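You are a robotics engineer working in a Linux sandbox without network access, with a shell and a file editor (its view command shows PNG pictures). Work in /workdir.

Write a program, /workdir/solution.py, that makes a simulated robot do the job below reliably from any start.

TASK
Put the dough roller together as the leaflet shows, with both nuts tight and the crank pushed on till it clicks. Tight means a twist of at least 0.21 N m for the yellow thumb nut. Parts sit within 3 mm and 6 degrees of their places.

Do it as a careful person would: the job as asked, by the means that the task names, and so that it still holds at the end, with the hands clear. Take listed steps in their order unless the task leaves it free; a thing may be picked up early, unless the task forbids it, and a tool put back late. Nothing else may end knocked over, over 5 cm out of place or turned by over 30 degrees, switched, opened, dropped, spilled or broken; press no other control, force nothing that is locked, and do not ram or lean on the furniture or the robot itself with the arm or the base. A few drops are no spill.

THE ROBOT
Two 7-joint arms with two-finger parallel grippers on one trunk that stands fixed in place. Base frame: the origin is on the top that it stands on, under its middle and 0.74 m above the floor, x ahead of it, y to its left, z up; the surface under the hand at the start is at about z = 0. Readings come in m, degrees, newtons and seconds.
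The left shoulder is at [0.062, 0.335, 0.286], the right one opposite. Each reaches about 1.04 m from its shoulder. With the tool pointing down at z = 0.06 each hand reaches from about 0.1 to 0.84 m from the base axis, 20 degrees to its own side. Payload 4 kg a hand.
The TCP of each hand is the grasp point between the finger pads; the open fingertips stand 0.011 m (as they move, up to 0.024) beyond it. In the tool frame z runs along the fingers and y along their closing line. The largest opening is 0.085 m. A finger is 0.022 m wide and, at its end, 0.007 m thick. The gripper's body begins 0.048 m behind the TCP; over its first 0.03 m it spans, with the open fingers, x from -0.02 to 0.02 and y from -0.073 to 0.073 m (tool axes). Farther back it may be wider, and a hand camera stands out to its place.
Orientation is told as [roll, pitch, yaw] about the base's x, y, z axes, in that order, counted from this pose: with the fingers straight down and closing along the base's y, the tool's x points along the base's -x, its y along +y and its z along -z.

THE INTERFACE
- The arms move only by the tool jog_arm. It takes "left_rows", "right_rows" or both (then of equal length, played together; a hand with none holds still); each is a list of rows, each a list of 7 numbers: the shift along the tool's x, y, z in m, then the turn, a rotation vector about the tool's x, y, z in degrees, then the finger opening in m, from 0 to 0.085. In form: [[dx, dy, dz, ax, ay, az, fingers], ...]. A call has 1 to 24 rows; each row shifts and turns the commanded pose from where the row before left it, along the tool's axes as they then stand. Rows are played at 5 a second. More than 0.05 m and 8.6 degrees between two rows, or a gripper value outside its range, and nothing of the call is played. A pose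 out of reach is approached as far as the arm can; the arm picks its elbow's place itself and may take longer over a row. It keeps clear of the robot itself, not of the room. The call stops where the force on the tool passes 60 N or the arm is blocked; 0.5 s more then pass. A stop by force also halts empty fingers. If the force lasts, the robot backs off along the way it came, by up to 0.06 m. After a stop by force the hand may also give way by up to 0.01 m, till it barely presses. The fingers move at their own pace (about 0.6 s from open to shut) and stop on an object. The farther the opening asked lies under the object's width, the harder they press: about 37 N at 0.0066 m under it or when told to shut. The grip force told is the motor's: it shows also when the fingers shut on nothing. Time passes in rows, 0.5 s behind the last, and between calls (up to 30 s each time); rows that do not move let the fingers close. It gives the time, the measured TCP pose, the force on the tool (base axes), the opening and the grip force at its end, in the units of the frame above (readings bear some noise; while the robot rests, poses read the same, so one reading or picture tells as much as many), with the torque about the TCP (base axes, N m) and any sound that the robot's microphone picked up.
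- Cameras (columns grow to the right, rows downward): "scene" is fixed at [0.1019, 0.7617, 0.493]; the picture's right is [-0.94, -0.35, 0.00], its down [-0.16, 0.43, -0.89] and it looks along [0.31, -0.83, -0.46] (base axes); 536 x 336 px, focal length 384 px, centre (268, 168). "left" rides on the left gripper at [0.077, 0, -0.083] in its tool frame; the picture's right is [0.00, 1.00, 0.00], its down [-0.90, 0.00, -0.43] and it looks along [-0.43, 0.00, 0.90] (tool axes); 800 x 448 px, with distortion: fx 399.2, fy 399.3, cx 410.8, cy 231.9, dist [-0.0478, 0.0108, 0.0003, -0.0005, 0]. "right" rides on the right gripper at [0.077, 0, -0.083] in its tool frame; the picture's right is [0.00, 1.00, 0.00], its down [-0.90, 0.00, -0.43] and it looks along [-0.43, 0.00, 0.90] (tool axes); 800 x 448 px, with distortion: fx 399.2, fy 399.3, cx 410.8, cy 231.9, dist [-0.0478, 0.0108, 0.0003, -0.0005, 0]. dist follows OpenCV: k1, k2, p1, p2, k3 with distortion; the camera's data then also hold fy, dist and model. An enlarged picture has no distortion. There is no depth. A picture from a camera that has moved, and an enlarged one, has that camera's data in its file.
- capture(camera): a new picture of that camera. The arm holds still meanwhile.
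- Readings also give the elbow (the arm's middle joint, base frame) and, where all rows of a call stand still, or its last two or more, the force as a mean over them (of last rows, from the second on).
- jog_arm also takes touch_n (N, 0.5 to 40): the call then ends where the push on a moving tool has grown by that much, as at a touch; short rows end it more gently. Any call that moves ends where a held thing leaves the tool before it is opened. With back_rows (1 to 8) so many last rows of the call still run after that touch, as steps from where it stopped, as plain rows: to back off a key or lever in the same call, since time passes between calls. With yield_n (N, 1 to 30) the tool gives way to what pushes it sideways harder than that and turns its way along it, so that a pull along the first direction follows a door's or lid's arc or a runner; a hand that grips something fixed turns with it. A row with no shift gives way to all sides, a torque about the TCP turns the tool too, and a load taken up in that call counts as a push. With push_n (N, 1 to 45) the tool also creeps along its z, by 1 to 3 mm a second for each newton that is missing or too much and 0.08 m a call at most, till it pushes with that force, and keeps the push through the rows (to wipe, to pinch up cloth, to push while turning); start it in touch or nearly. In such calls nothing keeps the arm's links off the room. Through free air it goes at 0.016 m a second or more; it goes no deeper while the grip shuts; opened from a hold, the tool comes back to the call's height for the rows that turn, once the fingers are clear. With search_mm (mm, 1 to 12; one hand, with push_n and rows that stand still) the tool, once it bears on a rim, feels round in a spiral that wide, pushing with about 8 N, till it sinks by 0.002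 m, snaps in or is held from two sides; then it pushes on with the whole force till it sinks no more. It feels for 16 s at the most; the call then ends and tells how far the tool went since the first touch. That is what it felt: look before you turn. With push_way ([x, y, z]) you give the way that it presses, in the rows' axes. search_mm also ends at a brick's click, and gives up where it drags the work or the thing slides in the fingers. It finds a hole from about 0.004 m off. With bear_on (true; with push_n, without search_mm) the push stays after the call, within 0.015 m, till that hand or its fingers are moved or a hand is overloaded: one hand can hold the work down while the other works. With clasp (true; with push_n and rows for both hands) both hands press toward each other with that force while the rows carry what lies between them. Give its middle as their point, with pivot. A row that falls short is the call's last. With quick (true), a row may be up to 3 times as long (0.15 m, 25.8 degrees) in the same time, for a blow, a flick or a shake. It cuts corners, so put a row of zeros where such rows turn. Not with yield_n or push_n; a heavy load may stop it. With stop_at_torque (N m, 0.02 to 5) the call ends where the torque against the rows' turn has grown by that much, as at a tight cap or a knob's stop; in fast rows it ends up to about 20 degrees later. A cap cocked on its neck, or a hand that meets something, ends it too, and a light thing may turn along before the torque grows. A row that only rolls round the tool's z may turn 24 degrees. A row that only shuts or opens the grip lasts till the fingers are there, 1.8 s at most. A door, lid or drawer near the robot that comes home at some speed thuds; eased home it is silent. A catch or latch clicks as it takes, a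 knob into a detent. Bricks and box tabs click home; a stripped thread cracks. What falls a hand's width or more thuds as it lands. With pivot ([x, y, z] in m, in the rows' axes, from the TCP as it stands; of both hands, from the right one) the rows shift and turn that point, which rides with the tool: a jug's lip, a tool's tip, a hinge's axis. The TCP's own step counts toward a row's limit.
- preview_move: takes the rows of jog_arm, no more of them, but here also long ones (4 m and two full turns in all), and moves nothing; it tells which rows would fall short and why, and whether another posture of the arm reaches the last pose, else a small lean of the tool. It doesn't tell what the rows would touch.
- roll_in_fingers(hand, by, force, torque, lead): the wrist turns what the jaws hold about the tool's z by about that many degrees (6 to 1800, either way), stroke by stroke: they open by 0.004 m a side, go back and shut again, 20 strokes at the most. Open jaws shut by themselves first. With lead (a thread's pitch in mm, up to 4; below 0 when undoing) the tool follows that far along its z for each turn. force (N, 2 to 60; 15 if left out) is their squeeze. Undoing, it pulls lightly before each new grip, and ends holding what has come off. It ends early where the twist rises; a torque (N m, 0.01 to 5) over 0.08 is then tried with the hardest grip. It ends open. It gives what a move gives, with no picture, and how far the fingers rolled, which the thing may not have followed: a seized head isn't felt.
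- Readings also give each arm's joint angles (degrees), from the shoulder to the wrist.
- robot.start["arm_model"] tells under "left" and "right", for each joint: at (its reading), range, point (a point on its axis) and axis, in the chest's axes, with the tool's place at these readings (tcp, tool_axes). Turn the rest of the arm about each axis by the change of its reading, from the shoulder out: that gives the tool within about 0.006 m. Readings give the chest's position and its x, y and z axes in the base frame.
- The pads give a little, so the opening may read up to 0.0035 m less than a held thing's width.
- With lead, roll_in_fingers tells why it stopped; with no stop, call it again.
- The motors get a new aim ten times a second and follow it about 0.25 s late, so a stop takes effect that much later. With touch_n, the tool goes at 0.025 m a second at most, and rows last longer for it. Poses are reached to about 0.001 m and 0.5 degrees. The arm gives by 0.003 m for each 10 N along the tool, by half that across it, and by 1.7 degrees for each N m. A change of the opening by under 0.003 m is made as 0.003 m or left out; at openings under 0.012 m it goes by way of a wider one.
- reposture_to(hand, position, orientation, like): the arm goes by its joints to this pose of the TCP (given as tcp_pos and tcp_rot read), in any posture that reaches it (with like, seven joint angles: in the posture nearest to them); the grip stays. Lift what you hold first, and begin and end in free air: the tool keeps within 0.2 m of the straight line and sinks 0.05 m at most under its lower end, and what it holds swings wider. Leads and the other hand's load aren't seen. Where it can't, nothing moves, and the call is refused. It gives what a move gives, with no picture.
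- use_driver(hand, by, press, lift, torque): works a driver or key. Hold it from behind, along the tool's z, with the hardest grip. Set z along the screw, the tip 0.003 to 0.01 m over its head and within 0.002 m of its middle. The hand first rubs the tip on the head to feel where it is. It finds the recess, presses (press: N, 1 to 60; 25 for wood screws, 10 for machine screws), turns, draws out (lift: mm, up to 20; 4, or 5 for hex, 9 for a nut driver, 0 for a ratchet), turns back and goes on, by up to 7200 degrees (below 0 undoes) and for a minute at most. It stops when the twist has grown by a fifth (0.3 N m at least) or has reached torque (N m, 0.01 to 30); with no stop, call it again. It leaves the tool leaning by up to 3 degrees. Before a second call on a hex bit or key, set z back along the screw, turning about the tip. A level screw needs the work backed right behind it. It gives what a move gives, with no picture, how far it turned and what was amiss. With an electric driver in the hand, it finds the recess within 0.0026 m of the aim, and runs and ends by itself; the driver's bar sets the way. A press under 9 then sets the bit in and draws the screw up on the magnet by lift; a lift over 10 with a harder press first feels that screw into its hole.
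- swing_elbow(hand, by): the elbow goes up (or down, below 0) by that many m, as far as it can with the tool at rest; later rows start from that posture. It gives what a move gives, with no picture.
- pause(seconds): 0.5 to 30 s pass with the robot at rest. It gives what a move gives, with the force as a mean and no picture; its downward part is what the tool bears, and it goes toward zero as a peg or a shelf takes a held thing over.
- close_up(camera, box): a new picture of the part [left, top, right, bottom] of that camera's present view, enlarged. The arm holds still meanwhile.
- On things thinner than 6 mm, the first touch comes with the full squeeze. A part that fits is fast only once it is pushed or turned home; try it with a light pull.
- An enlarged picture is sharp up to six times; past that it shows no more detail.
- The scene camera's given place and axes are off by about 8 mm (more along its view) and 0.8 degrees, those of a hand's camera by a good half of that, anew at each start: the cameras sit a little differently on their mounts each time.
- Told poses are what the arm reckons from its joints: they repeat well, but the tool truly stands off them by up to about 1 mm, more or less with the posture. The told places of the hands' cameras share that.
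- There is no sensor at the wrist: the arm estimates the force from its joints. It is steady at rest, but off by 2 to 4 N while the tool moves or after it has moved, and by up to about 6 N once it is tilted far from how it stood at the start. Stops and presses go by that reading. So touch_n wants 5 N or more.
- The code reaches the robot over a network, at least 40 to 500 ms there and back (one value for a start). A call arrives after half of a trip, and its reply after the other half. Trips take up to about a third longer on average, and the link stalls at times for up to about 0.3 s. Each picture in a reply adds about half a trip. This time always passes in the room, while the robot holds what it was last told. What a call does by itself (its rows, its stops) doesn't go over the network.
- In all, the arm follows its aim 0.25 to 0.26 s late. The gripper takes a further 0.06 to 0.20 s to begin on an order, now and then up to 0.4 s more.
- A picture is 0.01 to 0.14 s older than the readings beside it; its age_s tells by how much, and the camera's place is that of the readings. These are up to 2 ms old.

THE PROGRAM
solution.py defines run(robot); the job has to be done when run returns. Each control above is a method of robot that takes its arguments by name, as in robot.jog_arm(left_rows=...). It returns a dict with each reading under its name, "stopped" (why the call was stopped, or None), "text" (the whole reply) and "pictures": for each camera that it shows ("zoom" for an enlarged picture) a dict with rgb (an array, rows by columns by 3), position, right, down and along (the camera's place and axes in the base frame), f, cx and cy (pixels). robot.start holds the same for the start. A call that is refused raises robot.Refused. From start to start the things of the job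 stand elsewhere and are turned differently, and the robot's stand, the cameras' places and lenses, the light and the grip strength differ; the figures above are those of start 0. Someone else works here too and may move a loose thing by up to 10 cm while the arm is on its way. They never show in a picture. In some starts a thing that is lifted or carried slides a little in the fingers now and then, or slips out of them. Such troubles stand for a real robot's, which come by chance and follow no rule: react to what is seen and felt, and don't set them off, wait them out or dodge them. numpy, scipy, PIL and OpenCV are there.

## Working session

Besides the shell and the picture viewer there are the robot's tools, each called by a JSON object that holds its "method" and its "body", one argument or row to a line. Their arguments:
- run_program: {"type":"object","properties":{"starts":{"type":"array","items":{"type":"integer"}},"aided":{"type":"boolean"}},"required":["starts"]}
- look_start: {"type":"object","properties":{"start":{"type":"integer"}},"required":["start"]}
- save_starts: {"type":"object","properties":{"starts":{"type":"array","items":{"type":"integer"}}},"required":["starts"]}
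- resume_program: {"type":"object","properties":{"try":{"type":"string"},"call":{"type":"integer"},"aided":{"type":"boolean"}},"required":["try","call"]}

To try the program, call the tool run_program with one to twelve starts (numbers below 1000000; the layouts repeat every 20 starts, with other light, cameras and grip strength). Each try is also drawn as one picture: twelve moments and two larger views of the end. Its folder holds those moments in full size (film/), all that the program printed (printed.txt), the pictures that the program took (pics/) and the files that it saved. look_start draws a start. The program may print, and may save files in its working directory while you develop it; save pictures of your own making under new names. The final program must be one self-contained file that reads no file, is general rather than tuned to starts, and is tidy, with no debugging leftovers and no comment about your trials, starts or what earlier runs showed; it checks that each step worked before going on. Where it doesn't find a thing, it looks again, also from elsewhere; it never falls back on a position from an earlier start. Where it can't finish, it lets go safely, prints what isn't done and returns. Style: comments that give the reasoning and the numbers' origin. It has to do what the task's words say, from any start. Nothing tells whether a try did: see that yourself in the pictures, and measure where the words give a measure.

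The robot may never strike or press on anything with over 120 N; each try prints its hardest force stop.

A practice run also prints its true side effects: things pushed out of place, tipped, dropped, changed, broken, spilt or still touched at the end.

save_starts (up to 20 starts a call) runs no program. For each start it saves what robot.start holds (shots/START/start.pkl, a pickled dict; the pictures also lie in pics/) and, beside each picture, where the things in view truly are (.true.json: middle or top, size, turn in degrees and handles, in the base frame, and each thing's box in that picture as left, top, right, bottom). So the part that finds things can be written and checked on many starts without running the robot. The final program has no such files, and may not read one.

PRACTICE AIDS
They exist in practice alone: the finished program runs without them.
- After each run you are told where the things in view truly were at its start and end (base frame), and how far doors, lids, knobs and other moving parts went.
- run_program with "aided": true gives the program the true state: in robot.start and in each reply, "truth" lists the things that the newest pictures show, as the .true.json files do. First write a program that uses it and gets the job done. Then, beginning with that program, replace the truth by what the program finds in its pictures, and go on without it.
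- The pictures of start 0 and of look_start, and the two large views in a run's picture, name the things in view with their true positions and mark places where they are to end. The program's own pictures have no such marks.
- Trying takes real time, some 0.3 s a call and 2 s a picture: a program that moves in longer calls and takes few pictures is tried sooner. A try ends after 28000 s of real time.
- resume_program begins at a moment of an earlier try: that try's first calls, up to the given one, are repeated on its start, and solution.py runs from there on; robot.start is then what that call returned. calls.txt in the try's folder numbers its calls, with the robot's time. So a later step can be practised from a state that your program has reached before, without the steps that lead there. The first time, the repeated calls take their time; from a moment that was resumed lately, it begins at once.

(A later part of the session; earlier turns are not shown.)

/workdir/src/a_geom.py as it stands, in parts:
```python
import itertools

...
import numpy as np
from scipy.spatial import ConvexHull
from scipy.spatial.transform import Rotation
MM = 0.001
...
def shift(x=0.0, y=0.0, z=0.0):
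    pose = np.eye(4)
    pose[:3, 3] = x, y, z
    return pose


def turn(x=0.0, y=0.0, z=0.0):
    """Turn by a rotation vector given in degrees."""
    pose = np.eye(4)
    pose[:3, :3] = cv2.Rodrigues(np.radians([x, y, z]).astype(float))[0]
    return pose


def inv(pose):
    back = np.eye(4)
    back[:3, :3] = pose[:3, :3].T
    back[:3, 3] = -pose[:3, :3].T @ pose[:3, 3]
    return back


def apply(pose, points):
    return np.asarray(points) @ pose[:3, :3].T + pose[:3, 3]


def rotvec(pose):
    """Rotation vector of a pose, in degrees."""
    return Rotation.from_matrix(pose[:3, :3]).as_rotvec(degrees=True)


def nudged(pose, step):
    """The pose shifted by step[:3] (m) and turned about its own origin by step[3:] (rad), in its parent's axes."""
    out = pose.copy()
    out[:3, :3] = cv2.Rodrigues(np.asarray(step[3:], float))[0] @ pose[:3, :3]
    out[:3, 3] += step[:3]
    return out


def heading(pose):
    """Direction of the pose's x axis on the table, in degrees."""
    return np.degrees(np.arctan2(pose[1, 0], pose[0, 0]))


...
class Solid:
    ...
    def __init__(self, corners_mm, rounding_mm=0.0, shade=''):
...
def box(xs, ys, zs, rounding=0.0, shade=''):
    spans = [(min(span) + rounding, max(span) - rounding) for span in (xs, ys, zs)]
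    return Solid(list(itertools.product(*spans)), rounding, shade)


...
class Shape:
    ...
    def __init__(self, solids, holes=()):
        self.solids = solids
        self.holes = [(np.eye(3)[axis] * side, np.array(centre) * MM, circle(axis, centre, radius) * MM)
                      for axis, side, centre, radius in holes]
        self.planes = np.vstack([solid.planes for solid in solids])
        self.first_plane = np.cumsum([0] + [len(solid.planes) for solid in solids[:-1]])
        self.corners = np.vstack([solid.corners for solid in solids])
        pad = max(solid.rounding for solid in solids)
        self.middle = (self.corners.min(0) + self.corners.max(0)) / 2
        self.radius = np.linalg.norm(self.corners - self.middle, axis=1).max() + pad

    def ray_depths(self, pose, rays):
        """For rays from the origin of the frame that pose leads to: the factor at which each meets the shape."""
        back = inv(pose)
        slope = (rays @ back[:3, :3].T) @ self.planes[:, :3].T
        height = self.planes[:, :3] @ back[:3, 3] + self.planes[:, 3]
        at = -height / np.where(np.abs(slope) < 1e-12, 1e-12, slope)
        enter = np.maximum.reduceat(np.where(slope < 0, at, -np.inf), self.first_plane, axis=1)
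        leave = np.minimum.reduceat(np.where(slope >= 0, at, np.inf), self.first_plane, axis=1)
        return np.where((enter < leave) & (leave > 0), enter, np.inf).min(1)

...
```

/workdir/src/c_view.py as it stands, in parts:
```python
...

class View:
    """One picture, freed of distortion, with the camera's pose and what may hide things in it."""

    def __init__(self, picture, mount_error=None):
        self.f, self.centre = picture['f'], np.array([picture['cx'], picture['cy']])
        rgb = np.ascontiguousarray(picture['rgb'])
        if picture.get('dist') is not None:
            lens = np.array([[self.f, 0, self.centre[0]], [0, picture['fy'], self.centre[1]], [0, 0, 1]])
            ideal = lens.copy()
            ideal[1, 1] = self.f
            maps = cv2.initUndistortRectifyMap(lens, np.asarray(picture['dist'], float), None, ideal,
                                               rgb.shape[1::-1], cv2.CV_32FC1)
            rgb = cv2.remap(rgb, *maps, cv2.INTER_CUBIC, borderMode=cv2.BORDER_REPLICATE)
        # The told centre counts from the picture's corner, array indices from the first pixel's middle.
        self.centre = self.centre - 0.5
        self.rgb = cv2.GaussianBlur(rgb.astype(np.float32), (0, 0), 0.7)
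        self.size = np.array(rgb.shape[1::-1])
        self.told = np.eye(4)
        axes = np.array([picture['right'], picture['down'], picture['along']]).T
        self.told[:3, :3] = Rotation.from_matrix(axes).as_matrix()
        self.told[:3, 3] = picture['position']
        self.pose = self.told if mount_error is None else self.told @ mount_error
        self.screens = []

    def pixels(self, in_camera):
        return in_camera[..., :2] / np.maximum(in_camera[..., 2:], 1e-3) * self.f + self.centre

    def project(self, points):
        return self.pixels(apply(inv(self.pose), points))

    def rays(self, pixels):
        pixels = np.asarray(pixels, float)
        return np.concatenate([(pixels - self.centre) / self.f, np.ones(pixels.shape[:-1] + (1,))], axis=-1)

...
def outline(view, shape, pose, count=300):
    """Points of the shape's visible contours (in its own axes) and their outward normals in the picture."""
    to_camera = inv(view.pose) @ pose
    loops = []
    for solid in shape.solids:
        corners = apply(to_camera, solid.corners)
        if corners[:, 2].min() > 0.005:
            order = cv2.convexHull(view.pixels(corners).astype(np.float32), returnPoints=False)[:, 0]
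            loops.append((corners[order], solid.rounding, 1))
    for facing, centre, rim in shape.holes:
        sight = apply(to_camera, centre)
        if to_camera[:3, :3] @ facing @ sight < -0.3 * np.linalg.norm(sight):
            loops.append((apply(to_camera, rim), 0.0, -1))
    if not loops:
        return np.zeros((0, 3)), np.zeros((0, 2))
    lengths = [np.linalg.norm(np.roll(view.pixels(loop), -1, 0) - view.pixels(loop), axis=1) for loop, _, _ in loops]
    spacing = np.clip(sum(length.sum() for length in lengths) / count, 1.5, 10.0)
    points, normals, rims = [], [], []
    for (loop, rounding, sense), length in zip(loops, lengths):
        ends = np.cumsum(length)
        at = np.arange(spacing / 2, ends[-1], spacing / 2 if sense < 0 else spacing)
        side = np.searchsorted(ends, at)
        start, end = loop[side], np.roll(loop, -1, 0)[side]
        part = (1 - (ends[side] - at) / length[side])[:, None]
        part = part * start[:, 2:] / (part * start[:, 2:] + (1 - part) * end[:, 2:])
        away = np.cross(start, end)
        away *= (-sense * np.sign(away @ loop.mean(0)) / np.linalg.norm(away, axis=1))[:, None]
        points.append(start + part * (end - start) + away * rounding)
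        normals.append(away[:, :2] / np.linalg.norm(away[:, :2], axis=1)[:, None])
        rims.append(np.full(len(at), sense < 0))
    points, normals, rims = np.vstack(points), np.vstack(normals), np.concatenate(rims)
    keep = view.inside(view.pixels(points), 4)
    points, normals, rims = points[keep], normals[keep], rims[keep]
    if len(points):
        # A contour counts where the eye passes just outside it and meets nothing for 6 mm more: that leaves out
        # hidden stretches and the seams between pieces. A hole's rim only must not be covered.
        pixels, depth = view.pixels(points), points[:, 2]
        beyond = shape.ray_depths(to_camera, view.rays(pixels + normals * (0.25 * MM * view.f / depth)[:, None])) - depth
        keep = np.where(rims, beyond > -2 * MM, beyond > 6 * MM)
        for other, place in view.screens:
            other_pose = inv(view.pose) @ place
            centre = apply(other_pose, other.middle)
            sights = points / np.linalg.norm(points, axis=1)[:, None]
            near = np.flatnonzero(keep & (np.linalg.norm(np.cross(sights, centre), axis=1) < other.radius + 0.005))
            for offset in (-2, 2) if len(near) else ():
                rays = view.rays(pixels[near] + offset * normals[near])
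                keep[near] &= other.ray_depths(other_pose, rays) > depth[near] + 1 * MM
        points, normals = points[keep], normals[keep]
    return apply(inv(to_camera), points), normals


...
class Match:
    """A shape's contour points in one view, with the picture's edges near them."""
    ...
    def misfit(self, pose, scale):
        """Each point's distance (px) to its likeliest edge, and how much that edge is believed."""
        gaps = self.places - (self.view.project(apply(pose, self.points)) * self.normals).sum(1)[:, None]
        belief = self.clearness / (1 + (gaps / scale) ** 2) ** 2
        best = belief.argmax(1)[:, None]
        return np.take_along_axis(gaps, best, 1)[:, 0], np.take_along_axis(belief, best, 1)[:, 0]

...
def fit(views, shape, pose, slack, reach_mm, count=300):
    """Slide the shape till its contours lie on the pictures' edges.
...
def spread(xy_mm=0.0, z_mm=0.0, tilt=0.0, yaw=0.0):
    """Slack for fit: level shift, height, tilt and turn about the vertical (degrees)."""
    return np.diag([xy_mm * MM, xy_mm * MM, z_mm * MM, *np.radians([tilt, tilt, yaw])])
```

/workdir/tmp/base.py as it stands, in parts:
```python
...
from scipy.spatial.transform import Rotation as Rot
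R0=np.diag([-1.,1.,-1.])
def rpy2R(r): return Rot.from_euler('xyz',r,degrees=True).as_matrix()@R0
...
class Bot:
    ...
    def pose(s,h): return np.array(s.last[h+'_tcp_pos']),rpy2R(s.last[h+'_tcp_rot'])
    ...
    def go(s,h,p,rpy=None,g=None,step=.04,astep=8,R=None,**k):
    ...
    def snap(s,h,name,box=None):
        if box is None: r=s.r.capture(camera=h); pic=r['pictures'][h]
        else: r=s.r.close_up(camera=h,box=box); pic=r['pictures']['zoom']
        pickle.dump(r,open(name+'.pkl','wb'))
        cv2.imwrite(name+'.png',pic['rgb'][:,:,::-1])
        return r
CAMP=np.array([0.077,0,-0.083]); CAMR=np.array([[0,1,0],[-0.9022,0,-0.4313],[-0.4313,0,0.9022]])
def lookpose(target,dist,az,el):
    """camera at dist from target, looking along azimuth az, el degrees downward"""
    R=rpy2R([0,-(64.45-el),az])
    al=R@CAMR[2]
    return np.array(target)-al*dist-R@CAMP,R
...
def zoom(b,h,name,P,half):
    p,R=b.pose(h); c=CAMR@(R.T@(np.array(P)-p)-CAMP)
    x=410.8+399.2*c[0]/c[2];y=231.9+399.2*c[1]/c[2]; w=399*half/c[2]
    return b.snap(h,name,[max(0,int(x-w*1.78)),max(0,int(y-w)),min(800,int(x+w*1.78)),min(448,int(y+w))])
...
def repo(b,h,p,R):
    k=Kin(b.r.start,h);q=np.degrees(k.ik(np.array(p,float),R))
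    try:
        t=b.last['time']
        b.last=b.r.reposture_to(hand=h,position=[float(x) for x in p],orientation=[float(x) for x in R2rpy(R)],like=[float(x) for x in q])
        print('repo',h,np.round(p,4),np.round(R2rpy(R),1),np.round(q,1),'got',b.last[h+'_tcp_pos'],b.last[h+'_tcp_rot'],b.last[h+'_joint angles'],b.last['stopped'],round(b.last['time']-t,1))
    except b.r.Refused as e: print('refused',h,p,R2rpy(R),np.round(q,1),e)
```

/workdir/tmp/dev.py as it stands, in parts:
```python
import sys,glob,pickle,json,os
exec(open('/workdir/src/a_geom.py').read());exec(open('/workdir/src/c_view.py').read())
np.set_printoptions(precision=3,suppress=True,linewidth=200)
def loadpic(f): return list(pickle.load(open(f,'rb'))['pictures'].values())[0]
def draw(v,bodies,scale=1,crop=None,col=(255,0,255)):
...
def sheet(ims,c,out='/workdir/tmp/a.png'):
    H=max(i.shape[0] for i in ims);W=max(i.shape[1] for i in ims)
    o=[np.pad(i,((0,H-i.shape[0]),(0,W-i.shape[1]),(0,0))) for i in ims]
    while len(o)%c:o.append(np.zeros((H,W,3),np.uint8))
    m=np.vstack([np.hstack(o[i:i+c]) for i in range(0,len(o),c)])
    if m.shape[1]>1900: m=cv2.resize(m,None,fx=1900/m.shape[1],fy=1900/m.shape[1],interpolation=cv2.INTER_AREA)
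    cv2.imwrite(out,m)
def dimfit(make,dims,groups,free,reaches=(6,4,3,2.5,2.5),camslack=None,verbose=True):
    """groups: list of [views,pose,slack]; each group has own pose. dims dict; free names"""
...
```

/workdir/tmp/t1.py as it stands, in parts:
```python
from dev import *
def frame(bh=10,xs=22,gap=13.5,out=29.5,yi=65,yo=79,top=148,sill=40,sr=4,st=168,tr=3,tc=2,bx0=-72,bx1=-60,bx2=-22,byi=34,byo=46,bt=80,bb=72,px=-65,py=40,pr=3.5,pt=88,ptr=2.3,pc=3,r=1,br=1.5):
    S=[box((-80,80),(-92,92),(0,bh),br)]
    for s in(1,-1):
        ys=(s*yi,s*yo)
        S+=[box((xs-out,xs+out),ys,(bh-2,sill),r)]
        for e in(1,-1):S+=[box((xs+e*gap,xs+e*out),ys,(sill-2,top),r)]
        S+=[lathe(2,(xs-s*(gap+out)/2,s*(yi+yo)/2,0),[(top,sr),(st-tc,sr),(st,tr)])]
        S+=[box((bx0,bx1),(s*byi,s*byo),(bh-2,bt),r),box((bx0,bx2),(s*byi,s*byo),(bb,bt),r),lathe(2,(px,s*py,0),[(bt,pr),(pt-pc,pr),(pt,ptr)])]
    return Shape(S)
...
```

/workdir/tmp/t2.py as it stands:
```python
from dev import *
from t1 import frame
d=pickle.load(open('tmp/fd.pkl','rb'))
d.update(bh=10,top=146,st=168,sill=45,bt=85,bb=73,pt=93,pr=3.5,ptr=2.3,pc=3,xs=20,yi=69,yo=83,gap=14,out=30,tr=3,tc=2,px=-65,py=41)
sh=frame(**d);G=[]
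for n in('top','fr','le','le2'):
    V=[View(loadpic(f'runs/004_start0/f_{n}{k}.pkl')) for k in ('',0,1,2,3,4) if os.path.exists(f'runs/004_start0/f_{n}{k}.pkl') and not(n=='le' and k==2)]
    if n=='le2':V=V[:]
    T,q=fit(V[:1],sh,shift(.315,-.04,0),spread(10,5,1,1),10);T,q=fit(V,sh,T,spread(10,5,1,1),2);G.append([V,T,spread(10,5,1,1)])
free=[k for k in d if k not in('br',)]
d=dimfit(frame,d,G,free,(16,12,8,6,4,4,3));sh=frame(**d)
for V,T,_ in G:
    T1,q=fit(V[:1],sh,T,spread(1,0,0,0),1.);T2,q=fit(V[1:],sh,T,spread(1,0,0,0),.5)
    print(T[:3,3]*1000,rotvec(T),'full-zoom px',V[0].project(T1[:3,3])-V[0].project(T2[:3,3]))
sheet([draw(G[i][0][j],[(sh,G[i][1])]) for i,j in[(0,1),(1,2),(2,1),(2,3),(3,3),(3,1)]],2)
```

View /workdir/tmp/a.png

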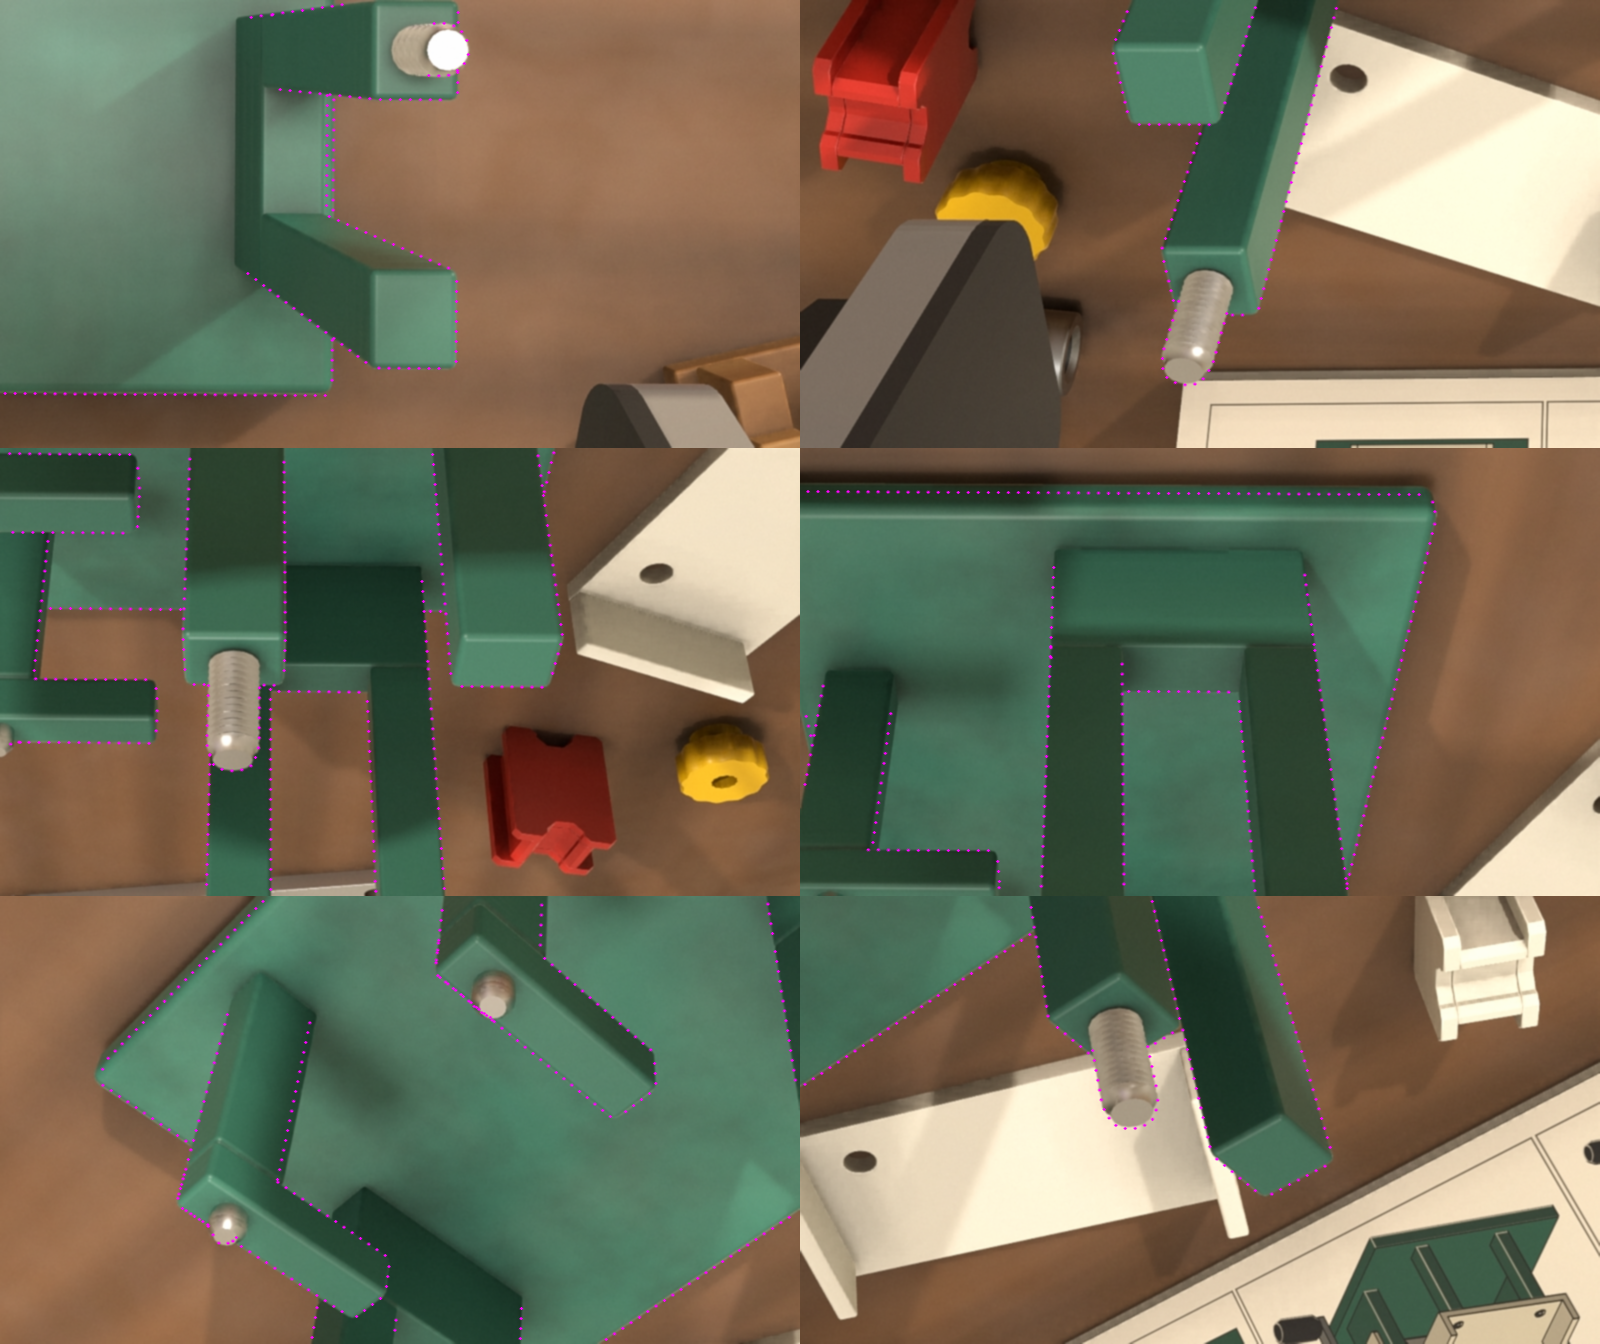

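```bash
cd /workdir; python3 - <<'E'
s=open('src/a_geom.py').read()
s=s.replace('''        """For rays from the origin of the frame that pose leads to: the factor at which each meets the shape."""''','''        """For rays from the origin of the frame that pose leads to: how far along each meets each piece."""''')
s=s.replace("enter, np.inf).min(1)","enter, np.inf)")
s=s.replace("        self.corners = np.vstack([solid.corners for solid in solids])\n","        self.shades = np.array([solid.shade for solid in solids])\n        self.corners = np.vstack([solid.corners for solid in solids])\n")
open('src/a_geom.py','w').write(s)
s=open('src/c_view.py').read()
s=s.replace("loops.append((corners[order], solid.rounding, 1))","loops.append((corners[order], solid.rounding, solid.shade))")
s=s.replace("loops.append((apply(to_camera, rim), 0.0, -1))","loops.append((apply(to_camera, rim), 0.0, 'hole'))")
s=s.replace("points, normals, rims = [], [], []","points, normals, shades = [], [], []")
s=s.replace("""    for (loop, rounding, sense), length in zip(loops, lengths):
""","""    for (loop, rounding, shade), length in zip(loops, lengths):
        sense = -1 if shade == 'hole' else 1
""")
s=s.replace("""        rims.append(np.full(len(at), sense < 0))
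    points, normals, rims = np.vstack(points), np.vstack(normals), np.concatenate(rims)""","""        shades += [shade] * len(at)
    points, normals, shades = np.vstack(points), np.vstack(normals), np.array(shades)""")
s=s.replace("points, normals, rims = points[keep], normals[keep], rims[keep]","points, normals, shades = points[keep], normals[keep], shades[keep]")
s=s.replace("""        # A contour counts where the eye passes just outside it and meets nothing for 6 mm more: that leaves out
        # hidden stretches and the seams between pieces. A hole's rim only must not be covered.
""","""        # A contour counts where the eye, passing just outside it, meets another colour, or the same one at least
        # 6 mm farther on: that leaves out hidden stretches and the seams between pieces.
""")
s=s.replace("""        beyond = shape.ray_depths(to_camera, view.rays(pixels + normals * (0.25 * MM * view.f / depth)[:, None])) - depth
        keep = np.where(rims, beyond > -2 * MM, beyond > 6 * MM)
""","""        met = shape.ray_depths(to_camera, view.rays(pixels + normals * (0.25 * MM * view.f / depth)[:, None]))
        keep = met.min(1) - depth > np.where(shape.shades[met.argmin(1)] == shades, 6 * MM, -0.8 * MM)
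""")
s=s.replace("other.ray_depths(other_pose, rays) >","other.ray_depths(other_pose, rays).min(1) >")
open('src/c_view.py','w').write(s)
s=open('tmp/t1.py').read()
s=s.replace("br=1.5):","br=1.5,hx=80,hy=92):").replace("box((-80,80),(-92,92)","box((-hx,hx),(-hy,hy)").replace("(st,tr)])","(st,tr)],'steel')").replace("(pt,ptr)])","(pt,ptr)],'steel')")
open('tmp/t1.py','w').write(s)
s=open('tmp/t2.py').read()
s=s.replace("d.update(bh=10,top=146,st=168,sill=45,bt=85,bb=73,pt=93,pr=3.5,ptr=2.3,pc=3,xs=20,yi=69,yo=83,gap=14,out=30,tr=3,tc=2,px=-65,py=41)","d.update(hx=80,hy=92,bh=12,top=149.5,st=168,sill=48,bt=88.5,bb=76.5,pt=98,pr=4,ptr=2.5,pc=3,xs=19.5,yi=69,yo=83,gap=13.7,out=30,tr=3.2,tc=2.5,px=-63.5,py=40.5,bx0=-71.7,bx1=-55,bx2=-23,byi=34.5,byo=46.5)").replace("not in('br',)","not in('hy',)")
s=s[:s.index('sheet(')]
open('tmp/t2.py','w').write(s)
E
python3 tmp/t2.py; cat > tmp/t3.py <<'E'
from dev import *
for n in('top','fr','le2'):
  a=View(loadpic(f'runs/004_start0/f_{n}.pkl'))
  for k in(0,2,4):
    z=View(loadpic(f'runs/004_start0/f_{n}{k}.pkl'));s=a.f/z.f
    M=np.array([[s,0,a.centre[0]-s*z.centre[0]],[0,s,a.centre[1]-s*z.centre[1]]],np.float32)
    zb=cv2.GaussianBlur(z.rgb.mean(2),(0,0),1/s)
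    cc,W=cv2.findTransformECC(zb,a.rgb.mean(2),M.copy(),cv2.MOTION_AFFINE,(3,100,1e-6),None,1)
    print(n,k,cc,(W-M)@[400,224,1],W[0,0]/s)
E
python3 tmp/t3.py
```

```text
{'bh': (13.67, 0.57), 'xs': (19.12, 0.07), 'gap': (13.59, 0.02), 'out': (29.57, 0.05), 'yi': (68.25, 0.1), 'yo': (82.32, 0.12), 'top': (149.3, 0.13), 'sill': (48.83, 0.2), 'sr': (3.98, 0.01), 'st': (167.37, 0.14), 'tr': (2.95, 0.07), 'tc': (2.66, 0.14), 'bx0': (-71.13, 0.1), 'bx1': (-53.3, 0.08), 'bx2': (-23.13, 0.06), 'byi': (34.19, 0.06), 'byo': (46.11, 0.07), 'bt': (88.91, 0.16), 'bb': (77.09, 0.17), 'px': (-61.64, 0.1), 'py': (40.01, 0.08), 'pr': (3.54, 0.06), 'pt': (96.9, 0.54), 'ptr': (1.09, 0.47), 'pc': (3.32, 0.52), 'r': (1.25, 0.06), 'br': (2.09, 1.0), 'hx': (78.88, 0.12)} q [0.54 0.62 0.63 0.57 0.62 0.62 0.61 0.71 0.78 0.55 0.65 0.68 0.71 0.72 0.74 0.74 0.71 0.59 0.7  0.81 0.66 0.59 0.73]
[313.332 -39.63   -2.662] [ 0.213  0.358 -0.203] full-zoom px [-0.321  0.06 ]
[315.54  -39.344  -2.458] [0.345 0.424 0.009] full-zoom px [-0.223 -0.351]
[317.684 -42.269  -2.026] [ 0.327 -0.438  0.197] full-zoom px [0.011 0.424]
[317.236 -40.067  -2.291] [ 0.484 -0.1    0.055] full-zoom px [-0.544 -0.011]
top 0 0.9861217058605924 [-0.321 -0.091] 1.0009409
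top 2 0.9897639391888703 [-0.426  0.154] 1.0016452
top 4 0.9945318743159606 [-0.426  0.414] 0.9972782
fr 0 0.9940054055134782 [-0.198 -0.333] 1.0005932
fr 2 0.9924243569718176 [-0.205 -0.315] 1.0013456
fr 4 0.9959587856884754 [-0.295 -0.604] 1.0007575
le2 0 0.9956574514637555 [-1.073 -0.104] 0.9960269
le2 2 0.9902602990225416 [-1.366 -0.253] 1.0022929
le2 4 0.9978765334788897 [-1.58  -0.079] 0.9945774
```

```bash
cd /workdir; cat > tmp/t3.py <<'E'
from dev import *
for n in('top','fr','le2'):
  a=View(loadpic(f'runs/004_start0/f_{n}.pkl'))
  for k in(0,2,4):
    pic=loadpic(f'runs/004_start0/f_{n}{k}.pkl');z=View(pic);s=a.f/z.f
    D=inv(a.pose)@z.pose
    print(n,k,D[:3,3]*1000,rotvec(D),'pred px',a.project(apply(z.pose,z.rays([400,224.])*.3))-a.pixels(z.rays([400,224.])),pic['age_s'],loadpic(f'runs/004_start0/f_{n}.pkl')['age_s'])
E
python3 tmp/t3.py
```

```text
top 0 [0.099 0.2   0.2  ] [ 0.034 -0.04  -0.029] pred px [-0.221 -0.058] 0.105 0.111
top 2 [0.299 0.3   0.201] [ 0.046 -0.069 -0.057] pred px [-0.132  0.11 ] 0.101 0.111
top 4 [0.4   0.2   0.101] [ 0.023 -0.072 -0.057] pred px [0.069 0.181] 0.098 0.111
fr 0 [-0.099  0.418 -0.074] [ 0.062 -0.01  -0.021] pred px [-0.172  0.086] 0.104 0.09
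fr 2 [-0.199  0.893 -0.23 ] [ 0.132  0.026 -0.037] pred px [-0.13   0.192] 0.1 0.09
fr 4 [-0.198  0.918 -0.091] [ 0.153  0.04  -0.031] pred px [-0.009  0.201] 0.12 0.09
le2 0 [ 0.353 -0.019  0.123] [ 0.015 -0.107  0.012] pred px [-0.368 -0.127] 0.108 0.115
le2 2 [0.564 0.031 0.175] [ 0.04  -0.18   0.058] pred px [-0.445 -0.276] 0.114 0.115
le2 4 [0.706 0.032 0.176] [ 0.045 -0.2    0.062] pred px [-0.452 -0.316] 0.121 0.115
```

```bash
cd /workdir; python3 - <<'E'
s=open('tmp/base.py').read()
s=s.replace("""        if box is None: r=s.r.capture""","""        if s.fresh is not s.last: s.last=s.fresh=s.r.pause(seconds=1.5)
        if box is None: r=s.r.capture""").replace("s.n=0","s.n=0; s.fresh=None")
s=s.replace("        pickle.dump(r,","        r['read']={k:v for k,v in s.last.items() if k.startswith(h)}\n        pickle.dump(r,")
s=s.replace("        cv2.imwrite(name+'.png',pic['rgb'][:,:,::-1])\n","")
s=s.replace("R0=np.diag","def print(*a,**k):\n    open('log.txt','a').write(' '.join(map(str,a))+'\\n')\nR0=np.diag")
open('tmp/base.py','w').write(s)
E
cat tmp/base.py > solution.py; cat >> solution.py <<'E'
def run(robot):
    b=Bot(robot)
    F=np.array([0.315,-0.04,0.0])
    park={'left':[0.33,0.40,0.40],'right':[0.33,-0.42,0.40]}
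    for h in('left','right'): repo(b,h,park[h],rpy2R([0,0,180]))
    for h,s in(('left',1),('right',-1)):
        for k,(d,az,el) in enumerate([(.3,180,64.45),(.3,90,64.45),(.3,270,64.45),(.45,180,90),(.28,180,90),(.3,-s*60,40),(.33,-s*100,25)]):
            p,R=lookpose(F+[.01,0,.1],d,az,el);repo(b,h,p,R);b.snap(h,f'{h}_c{k}');zoom(b,h,f'{h}_c{k}z',F+[0,0,.085],.11)
            if k>=4:
                for j,(P,hf) in enumerate([(F+[0.02,0.076,.15],.035),(F+[0.02,-0.076,.15],.035),(F+[-0.05,s*.04,.09],.03),(F+[0.02,s*0.076,.03],.05)]): zoom(b,h,f'{h}_c{k}z{j}',P,hf)
        repo(b,h,park[h],rpy2R([0,0,180]))
    for h,n,T,hf,views in [('left','blue',[0.274,0.334,0.015],.035,[(180,90),(207,35),(117,40)]),('left','rest',[0.439,0.233,0.03],.075,[(180,90),(0,55),(-77,40)]),
                   ('right','white',[0.141,-0.175,0.013],.035,[(180,90),(200,40),(110,60)]),('left','red',[0.195,0.188,0.021],.04,[(180,90),(224,35),(134,50)]),
                   ('right','plate',[0.298,-0.367,0.015],.1,[(180,90),(190,50),(250,50)]),('right','nut',[0.491,-0.495,0.009],.025,[(180,90),(-20,40),(-70,35)]),
                   ('right','crank',[0.556,-0.252,0.012],.055,[(180,90),(0,45),(-55,40)]),('right','feed',[0.469,-0.094,0.013],.07,[(180,90),(65,45),(20,50)])]:
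        for k,(az,el) in enumerate(views):
            p,R=lookpose(T,.3,az,el); repo(b,h,p+[0,0,.1],R); b.go(h,p,R=R)
            zoom(b,h,f'{n}_{k}',T,hf)
            if n=='rest':
                zoom(b,h,f'{n}_{k}a',[.425,.12,.034],.03);zoom(b,h,f'{n}_{k}b',[.385,.29,.034],.03)
            b.go(h,p+[0,0,.1],R=R)
        repo(b,h,park[h],rpy2R([0,0,180]))
E
```

```text
(no output)
```

{"method": "run_program", "body": {
  "starts": [0],
  "aided": true
}}

```text
start 0: the program ran to its end; ended at 425 s after 218 calls; force stops 0; side effects: none; picture: runs/007_start0/film.png
truly, at the start (base frame, m): white bearing block middle [0.478, 0.048, 0.013], turned 60.0 degrees; white bearing block middle [0.141, -0.175, 0.013], turned 20.0 degrees; red bearing block middle [0.195, 0.188, 0.021], turned -136.0 degrees; red bearing block middle [0.42, -0.23, 0.021], turned -102.0 degrees; blue bearing block middle [0.274, 0.334, 0.015], turned 27.0 degrees; blue bearing block middle [0.419, -0.515, 0.015], turned 158.0 degrees; steel roller middle [0.403, 0.21, 0.034], turned 13.0 degrees; wooden roller middle [0.478, 0.242, 0.034], turned 13.0 degrees; top plate middle [0.298, -0.367, 0.015], turned 10.0 degrees; feed table middle [0.469, -0.094, 0.013], turned -115.0 degrees; crank middle [0.556, -0.252, 0.012], turned -9.0 degrees; yellow thumb nut middle [0.491, -0.495, 0.009], turned 108.0 degrees; yellow thumb nut middle [0.48, -0.222, 0.009], turned -86.0 degrees; dough roller frame middle [0.315, -0.04, 0.084], turned -90.0 degrees; roller rest middle [0.439, 0.233, 0.018], turned -77.0 degrees; leaflet middle [0.648, 0.027, 0.133], turned -89.0 degrees
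truly, at the end (base frame, m): white bearing block middle [0.478, 0.048, 0.013], turned 60.0 degrees; white bearing block middle [0.141, -0.175, 0.013], turned 20.0 degrees; red bearing block middle [0.195, 0.188, 0.021], turned -136.0 degrees; red bearing block middle [0.42, -0.23, 0.021], turned -102.0 degrees; blue bearing block middle [0.274, 0.334, 0.015], turned 27.0 degrees; blue bearing block middle [0.419, -0.515, 0.015], turned 158.0 degrees; steel roller middle [0.403, 0.21, 0.034], turned 13.0 degrees; wooden roller middle [0.478, 0.242, 0.034], turned 13.0 degrees; top plate middle [0.298, -0.367, 0.015], turned 10.0 degrees; feed table middle [0.469, -0.094, 0.013], turned -115.0 degrees; crank middle [0.556, -0.252, 0.012], turned -9.0 degrees; yellow thumb nut middle [0.491, -0.495, 0.009], turned 108.0 degrees; yellow thumb nut middle [0.48, -0.222, 0.009], turned -86.0 degrees; roller rest middle [0.439, 0.233, 0.018], turned -77.0 degrees
```

```bash
cd /workdir; grep -E "refus|STOP|stopped" runs/007_start0/log.txt | cut -c1-200; python3 - <<'E'
s=open('src/c_view.py').read()
s+='''

def calibrate(views, frame_poses):
    """How a hand camera is off its told mount, from views in which the frame has been fitted.

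    Only the true mount makes the frame stand at one place in all of them. Returns the mount's error, the frame's
    pose and the views' remaining disagreement in mm."""
    marks = np.array(list(itertools.product((-0.06, 0.06), (-0.08, 0.08), (0.01, 0.15))))
    seen = [apply(inv(view.pose) @ pose, marks) for view, pose in zip(views, frame_poses)]
    start = shift(*frame_poses[0][:2, 3]) @ turn(z=heading(frame_poses[0]))
    # The mount is told to be off by about 5 mm and 0.5 degrees; the frame stands level at z = 0.
    expected = np.r_[[5 * MM] * 3, np.radians([0.5] * 3), 0.05, 0.05, 1 * MM, np.radians([0.1, 0.1, 10])]

    def errors(x):
        mount, frame = nudged(np.eye(4), x[:6] * expected[:6]), nudged(start, x[6:] * expected[6:])
        gaps = [apply(view.told @ mount, points) - apply(frame, marks) for view, points in zip(views, seen)]
        return np.r_[x, np.ravel(gaps) / (1.2 * MM)]

    x = least_squares(errors, np.zeros(12), loss='soft_l1').x
    rest = np.linalg.norm(errors(x)[12:].reshape(len(views), -1, 3).mean(1), axis=1) * 1.2
    return nudged(np.eye(4), x[:6] * expected[:6]), nudged(start, x[6:] * expected[6:]), rest
'''
open('src/c_view.py','w').write(s)
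s=open('src/a_geom.py').read()
s=s.replace("from scipy.spatial import ConvexHull","from scipy.optimize import least_squares\nfrom scipy.spatial import ConvexHull")
open('src/a_geom.py','w').write(s)
E
cat > tmp/t2.py <<'E'
from dev import *
from t1 import frame
d=dict(hx=79.5,hy=92,bh=12,top=149.5,st=168,sill=48,bt=88.5,bb=76.5,pt=97,pr=3.5,ptr=2.2,pc=2.5,xs=19.3,yi=69,yo=83,gap=13.7,out=29.7,tr=3.,tc=2.5,px=-62,py=40.5,bx0=-71.7,bx1=-54,bx2=-23,byi=34.5,byo=46.5,r=1.2,br=1.5,sr=4)
sh=frame(**d);G=[]
for h in('left','right'):
  for k in range(7):
    V=[View(loadpic(f)) for f in sorted(glob.glob(f'runs/007_start0/{h}_c{k}z*.pkl'))]
    T,q=fit(V[:1],sh,shift(.315,-.04,0),spread(10,5,1,1),10);T,q=fit(V,sh,T,spread(10,5,1,1),2);G.append([V,T,spread(10,5,1,1)])
free=[k for k in d if k not in('yo',)]
d=dimfit(frame,d,G,free,(8,6,4,3,3));sh=frame(**d)
pickle.dump(d,open('tmp/fd.pkl','wb'))
for hi,h in enumerate(('left','right')):
  g=G[hi*7:hi*7+7]
  for sc in(.99,.995,1,1.005,1.01):
    P=[]
    for V,T,_ in g:
        C=inv(V[0].pose)@T;C[:3,3]*=sc;P.append(V[0].pose@C)
    D,F,rest=calibrate([x[0][0] for x in g],P);print(h,sc,D[:3,3]*1000,rotvec(D),F[:3,3]*1000,rotvec(F),rest)
    if sc==1:pickle.dump(D,open(f'tmp/D_{h}.pkl','wb'))
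for k in range(7):
    a=View(loadpic(f'runs/007_start0/left_c{k}.pkl'));z=G[k][0][0];s=a.f/z.f
    M=np.array([[s,0,a.centre[0]-s*z.centre[0]],[0,s,a.centre[1]-s*z.centre[1]]],np.float32)
    cc,W=cv2.findTransformECC(cv2.GaussianBlur(z.rgb.mean(2),(0,0),1/s),a.rgb.mean(2),M.copy(),cv2.MOTION_AFFINE,(3,100,1e-6),None,1)
    r=pickle.load(open(f'runs/007_start0/left_c{k}.pkl','rb'))['read'];R=Rotation.from_euler('xyz',r['left_tcp_rot'],degrees=True).as_matrix()@np.diag([-1,1,-1])
    print(k,1/s,(W-M)@[400,224,1],(inv(a.pose)@z.pose)[:3,3]*1000,'mount',R.T@(a.pose[:3,3]-r['left_tcp_pos'])*1000,R.T@a.pose[:3,2])
E
python3 tmp/t2.py
```

```text
{'hx': (79.81, 0.03), 'hy': (92.19, 0.04), 'bh': (12.54, 0.14), 'top': (149.19, 0.06), 'st': (167.47, 0.07), 'sill': (47.98, 0.09), 'bt': (88.4, 0.06), 'bb': (76.45, 0.06), 'pt': (95.26, 0.28), 'pr': (3.69, 0.03), 'ptr': (1.86, 0.22), 'pc': (2.74, 0.29), 'xs': (19.51, 0.03), 'yi': (69.01, 0.05), 'gap': (13.7, 0.01), 'out': (29.82, 0.01), 'tr': (2.89, 0.06), 'tc': (2.66, 0.1), 'px': (-61.76, 0.04), 'py': (40.5, 0.05), 'bx0': (-71.46, 0.03), 'bx1': (-53.46, 0.04), 'bx2': (-23.11, 0.04), 'byi': (34.57, 0.03), 'byo': (46.54, 0.02), 'r': (1.15, 0.05), 'br': (1.64, 0.15), 'sr': (3.98, 0.01)} q [0.71 0.58 0.62 0.55 0.6  0.42 0.33 0.36 0.42 0.71 0.78 0.8  0.55 0.6  0.62 0.66 0.54 0.62 0.6  0.74 0.65 0.64 0.53 0.66 0.67 0.63 0.37 0.56 0.77 0.78 0.8  0.59 0.67 0.75 0.64 0.73 0.71 0.73]
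left 0.99 [ 0.215 -1.51  -1.464] [-0.374 -0.237 -0.419] [315.399 -40.98    1.039] [-0.003  0.047  0.218] [0.299 0.705 0.801 1.339 0.392 0.59  0.193]
left 0.995 [ 0.247 -1.506 -3.104] [-0.38  -0.243 -0.411] [315.344 -40.982   0.623] [-0.006  0.041  0.21 ] [0.285 0.752 0.83  2.065 0.459 0.591 0.253]
left 1 [ 0.254 -1.44  -4.776] [-0.381 -0.246 -0.41 ] [315.274 -40.979   0.274] [-0.007  0.038  0.207] [0.288 0.771 0.829 2.831 0.544 0.585 0.317]
left 1.005 [ 0.248 -1.344 -6.466] [-0.379 -0.246 -0.411] [315.197 -40.972  -0.038] [-0.007  0.036  0.208] [0.298 0.78  0.814 3.617 0.633 0.574 0.393]
left 1.01 [ 0.237 -1.242 -8.155] [-0.377 -0.246 -0.413] [315.12  -40.966  -0.346] [-0.007  0.033  0.21 ] [0.31  0.787 0.796 4.41  0.724 0.564 0.48 ]
right 0.99 [ -1.494  -0.911 -10.747] [-0.03   0.427  0.436] [315.014 -39.853   3.168] [ 0.009 -0.005  0.193] [0.492 0.524 0.215 3.324 0.74  0.5   0.547]
right 0.995 [ -1.481  -0.856 -12.393] [-0.027  0.424  0.443] [314.948 -39.842   2.749] [ 0.009 -0.005  0.186] [0.481 0.538 0.227 2.605 0.64  0.477 0.596]
right 1 [ -1.453  -0.806 -14.036] [-0.024  0.419  0.453] [314.884 -39.831   2.314] [ 0.008 -0.004  0.176] [0.462 0.561 0.25  1.908 0.534 0.447 0.655]
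right 1.005 [ -1.395  -0.769 -15.674] [-0.02   0.408  0.468] [314.824 -39.82    1.848] [ 0.006 -0.002  0.159] [0.424 0.608 0.296 1.261 0.415 0.398 0.715]
right 1.01 [ -1.317  -0.758 -17.313] [-0.017  0.394  0.484] [314.771 -39.812   1.344] [0.003 0.001 0.139] [0.362 0.687 0.376 0.735 0.301 0.322 0.767]
0 1.5866733466933867 [0.011 0.16 ] [ 0.1 -0.   0. ] mount [ 76.502   0.478 -82.899] [-0.43   0.001  0.903]
1 1.560120240480962 [0.077 0.109] [ 0.1   -0.043  0.09 ] mount [ 77.011   0.31  -82.971] [-0.43   0.001  0.903]
2 1.5626252505010019 [0.002 0.067] [0. 0. 0.] mount [ 76.853  -0.514 -82.737] [-0.43   0.     0.903]
3 2.344188376753507 [0.001 0.144] [0. 0. 0.] mount [ 76.473   0.248 -83.005] [-0.431 -0.     0.902]
4 1.4701903807615229 [-0.005  0.138] [ 0.   0.1 -0. ] mount [ 76.742   0.439 -83.1  ] [-0.43   0.     0.903]
5 1.5175350701402806 [-0.011 -0.011] [0. 0. 0.] mount [ 76.797   0.059 -82.823] [-0.431 -0.     0.903]
6 1.687875751503006 [-0.018  0.079] [0. 0. 0.] mount [ 76.775  -0.535 -83.004] [-0.431  0.001  0.903]
```

```bash
cd /workdir; python3 - <<'E'
s=open('src/c_view.py').read()
s=s[:s.index('def calibrate')]
s=s.replace("    def __init__(self, picture, mount_error=None):","    def __init__(self, picture, optics=NOMINAL_OPTICS):")
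s=s.replace("class View:","""# How a camera differs from what is told of it: the mount's error as a pose, and a factor on the focal length.
Optics = collections.namedtuple('Optics', 'mount focal')
NOMINAL_OPTICS = Optics(np.eye(4), 1.0)


class View:""")
s=s.replace("""        self.pose = self.told if mount_error is None else self.told @ mount_error
        self.screens = []
""","""        self.told_f = self.f
        self.correct(optics)
        self.screens = []

    def correct(self, optics):
        self.pose, self.f = self.told @ optics.mount, self.told_f * optics.focal
""")
s+='''def calibrate(views, shape, poses):
    """A hand camera's true optics, from views in which a standing shape has been fitted one by one.

    Only with the true mount and focal length does the shape stand at one place in all of them. Returns the optics,
    that place, and how far (mm) each view still disagrees."""
    start = shift(*poses[0][:2, 3]) @ turn(z=heading(poses[0]))
    # Standard deviations: the mount is told to be off by some 5 mm and 0.5 degrees and each pose of the arm by up to
    # 1 mm; the shape stands level at z = 0.
    expected = np.r_[[5 * MM] * 3, np.radians([0.5] * 3), 0.02, 0.05, 0.05, 0.7 * MM, np.radians([0.1, 0.1, 10]),
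                     np.tile(np.r_[[0.4 * MM] * 3, np.radians([0.08] * 3)], len(views))]

    def arrange(x):
        x = x * expected
        optics = Optics(nudged(np.eye(4), x[:6]), 1 + x[6])
        for view in views:
            view.correct(optics)
        place = nudged(start, x[7:13])
        return optics, place, [nudged(view.pose, slip) @ inv(view.pose) @ place
                               for view, slip in zip(views, x[13:].reshape(-1, 6))]

    def across(match, pose):
        return (match.view.project(apply(pose, match.points)) * match.normals).sum(1)

    x = np.zeros(len(expected))
    for _ in range(2):
        matches = [Match(view, shape, pose, 3) for view, pose in zip(views, poses)]
        misfits = [match.misfit(pose, 1.5) for match, pose in zip(matches, poses)]
        targets = [across(match, pose) + gaps for match, pose, (gaps, _) in zip(matches, poses, misfits)]

        def errors(x):
            each = zip(matches, arrange(x)[2], targets, misfits)
            return np.concatenate([x] + [(across(match, pose) - target) * np.sqrt(belief) / 1.5
                                         for match, pose, target, (_, belief) in each])

        x = least_squares(errors, x, max_nfev=12).x
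        optics, place, poses = arrange(x)
    return optics, place, np.array([np.linalg.norm(pose[:3, 3] - place[:3, 3]) / MM for pose in poses])
'''
open('src/c_view.py','w').write(s)
s=open('src/a_geom.py').read()
s=s.replace("import itertools","import collections\nimport itertools")
open('src/a_geom.py','w').write(s)
E
cat > tmp/t2.py <<'E'
from dev import *
from t1 import frame
import time
d=pickle.load(open('tmp/fd.pkl','rb'));O={h:NOMINAL_OPTICS for h in('left','right')}
for it in range(2):
  sh=frame(**d);G=[]
  for h in('left','right'):
    V=[View(loadpic(f'runs/007_start0/{h}_c{k}z.pkl')) for k in range(7)]
    t=time.time();P=[fit([v],sh,shift(.315,-.04,0),spread(10,10,1,1),10)[0] for v in V]
    O[h],F,rest=calibrate(V,sh,P);print(h,O[h].focal,O[h].mount[:3,3]*1000,rotvec(O[h].mount),F[:3,3]*1000,rotvec(F),rest,time.time()-t)
    for k in range(7):
        V=[View(loadpic(f),O[h]) for f in sorted(glob.glob(f'runs/007_start0/{h}_c{k}z*.pkl'))]
        T,q=fit(V,sh,F,spread(2,2,.3,.3),2);G.append([V,T,spread(2,2,.3,.3)])
  d=dimfit(frame,d,G,[k for k in d if k not in('yo',)],(6,4,3,3))
pickle.dump(d,open('tmp/fd2.pkl','wb'));pickle.dump({h:tuple(o) for h,o in O.items()},open('tmp/O.pkl','wb'))
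E
python3 tmp/t2.py | cut -c1-900
```

```text
left 0.9976665578545708 [-0.109 -1.697 -4.263] [-0.447 -0.186 -0.49 ] [315.379 -40.923   0.58 ] [-0.009  0.024  0.287] [0.285 0.508 0.698 1.22  0.357 0.45  0.058] 0.5066382884979248
right 0.9989897431929406 [ -2.025  -1.896 -13.039] [-0.108  0.485  0.38 ] [315.207 -39.758   1.103] [ 0.019 -0.021  0.269] [0.302 0.734 0.566 0.697 0.511 0.122 0.834] 0.5227189064025879
{'hx': (79.95, 0.03), 'hy': (92.22, 0.04), 'bh': (12.27, 0.13), 'top': (149.1, 0.06), 'st': (167.37, 0.06), 'sill': (47.76, 0.09), 'bt': (88.26, 0.06), 'bb': (76.26, 0.06), 'pt': (94.41, 0.1), 'pr': (3.91, 0.03), 'ptr': (2.41, 0.11), 'pc': (2.08, 0.14), 'xs': (19.62, 0.03), 'yi': (68.98, 0.05), 'gap': (13.69, 0.01), 'out': (29.86, 0.01), 'tr': (2.87, 0.06), 'tc': (2.65, 0.09), 'px': (-61.52, 0.04), 'py': (40.58, 0.04), 'bx0': (-71.43, 0.03), 'bx1': (-53.39, 0.04), 'bx2': (-23.0, 0.04), 'byi': (34.53, 0.03), 'byo': (46.54, 0.02), 'r': (1.21, 0.05), 'br': (1.42, 0.15), 'sr': (3.99, 0.01)} q [0.71 0.63 0.62 0.55 0.6  0.68 0.59 0.29 0.64 0.71 0.78 0.79 0.56 0.59 0.63 0.69 0.58 0.65 0.61 0.75 0.69 0.64 0.61 0.65 0.69 0.64 0.4  0.58 0.76 0.79 0.81 0.61 0.68 0.76 0.65 0.76 0.73 0.78]
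left 0.9973322888163758 [-0.26  -1.72  -4.184] [-0.448 -0.161 -0.508] [315.255 -40.932   0.643] [-0.007  0.041  0.323] [0.251 0.439 0.749 1.155 0.38  0.461 0.104] 0.571526050567627
right 1.0022918094326303 [ -1.925  -1.756 -14.067] [-0.085  0.466  0.432] [315.054 -39.718   1.263] [0.022 0.015 0.224] [0.336 0.728 0.585 0.689 0.517 0.1   0.855] 0.5130734443664551
{'hx': (80.27, 0.03), 'hy': (92.73, 0.04), 'bh': (12.24, 0.14), 'top': (148.93, 0.06), 'st': (167.21, 0.06), 'sill': (47.63, 0.09), 'bt': (88.09, 0.06), 'bb': (76.02, 0.06), 'pt': (94.2, 0.09), 'pr': (4.02, 0.02), 'ptr': (2.45, 0.11), 'pc': (2.05, 0.11), 'xs': (19.83, 0.02), 'yi': (68.9, 0.05), 'gap': (13.67, 0.01), 'out': (29.86, 0.01), 'tr': (2.85, 0.06), 'tc': (2.62, 0.1), 'px': (-61.14, 0.04), 'py': (40.52, 0.03), 'bx0': (-71.19, 0.03), 'bx1': (-53.14, 0.04), 'bx2': (-22.73, 0.04), 'byi': (34.43, 0.03), 'byo': (46.46, 0.02), 'r': (1.29, 0.05), 'br': (2.13, 0.15), 'sr': (3.99, 0.01)} q [0.73 0.61 0.64 0.52 0.61 0.69 0.6  0.47 0.65 0.73 0.77 0.77 0.58 0.69 0.63 0.69 0.58 0.67 0.63 0.78 0.67 0.64 0.63 0.68 0.72 0.7  0.51 0.66 0.76 0.78 0.81 0.67 0.76 0.76 0.64 0.77 0.72 0.74]
```

```bash
cd /workdir; cat > tmp/t3.py <<'E'
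from dev import *
from t1 import frame
d=pickle.load(open('tmp/fd2.pkl','rb'));O={h:Optics(*o) for h,o in pickle.load(open('tmp/O.pkl','rb')).items()};sh=frame(**d)
ims=[]
for h,k in(('left',3),('left',0),('right',3),('right',4)):
    v=View(loadpic(f'runs/007_start0/{h}_c{k}z.pkl'),O[h])
    T,q=fit([v],sh,shift(.315,-.04,0),spread(3,3,.3,.3),4);print(T[:3,3]*1000,rotvec(T),q)
    im=draw(v,[(sh,T)],scale=4);c=(v.project(apply(T,[.05,.07,.04]))*4).astype(int)
    ims.append(im[max(0,c[1]-280):c[1]+280,max(0,c[0]-500):c[0]+400])
sheet(ims,2)
E
python3 tmp/t3.py
```

```text
[315.05  -41.885   0.59 ] [-0.165  0.081  0.252] 0.5477666344206388
[315.335 -41.21    0.781] [-0.127 -0.052  0.322] 0.7515096403155147
[314.39  -40.334   0.069] [-0.056  0.144  0.206] 0.648239327476264
[315.035 -40.183   1.826] [-0.104  0.15   0.16 ] 0.7038736334590844
```

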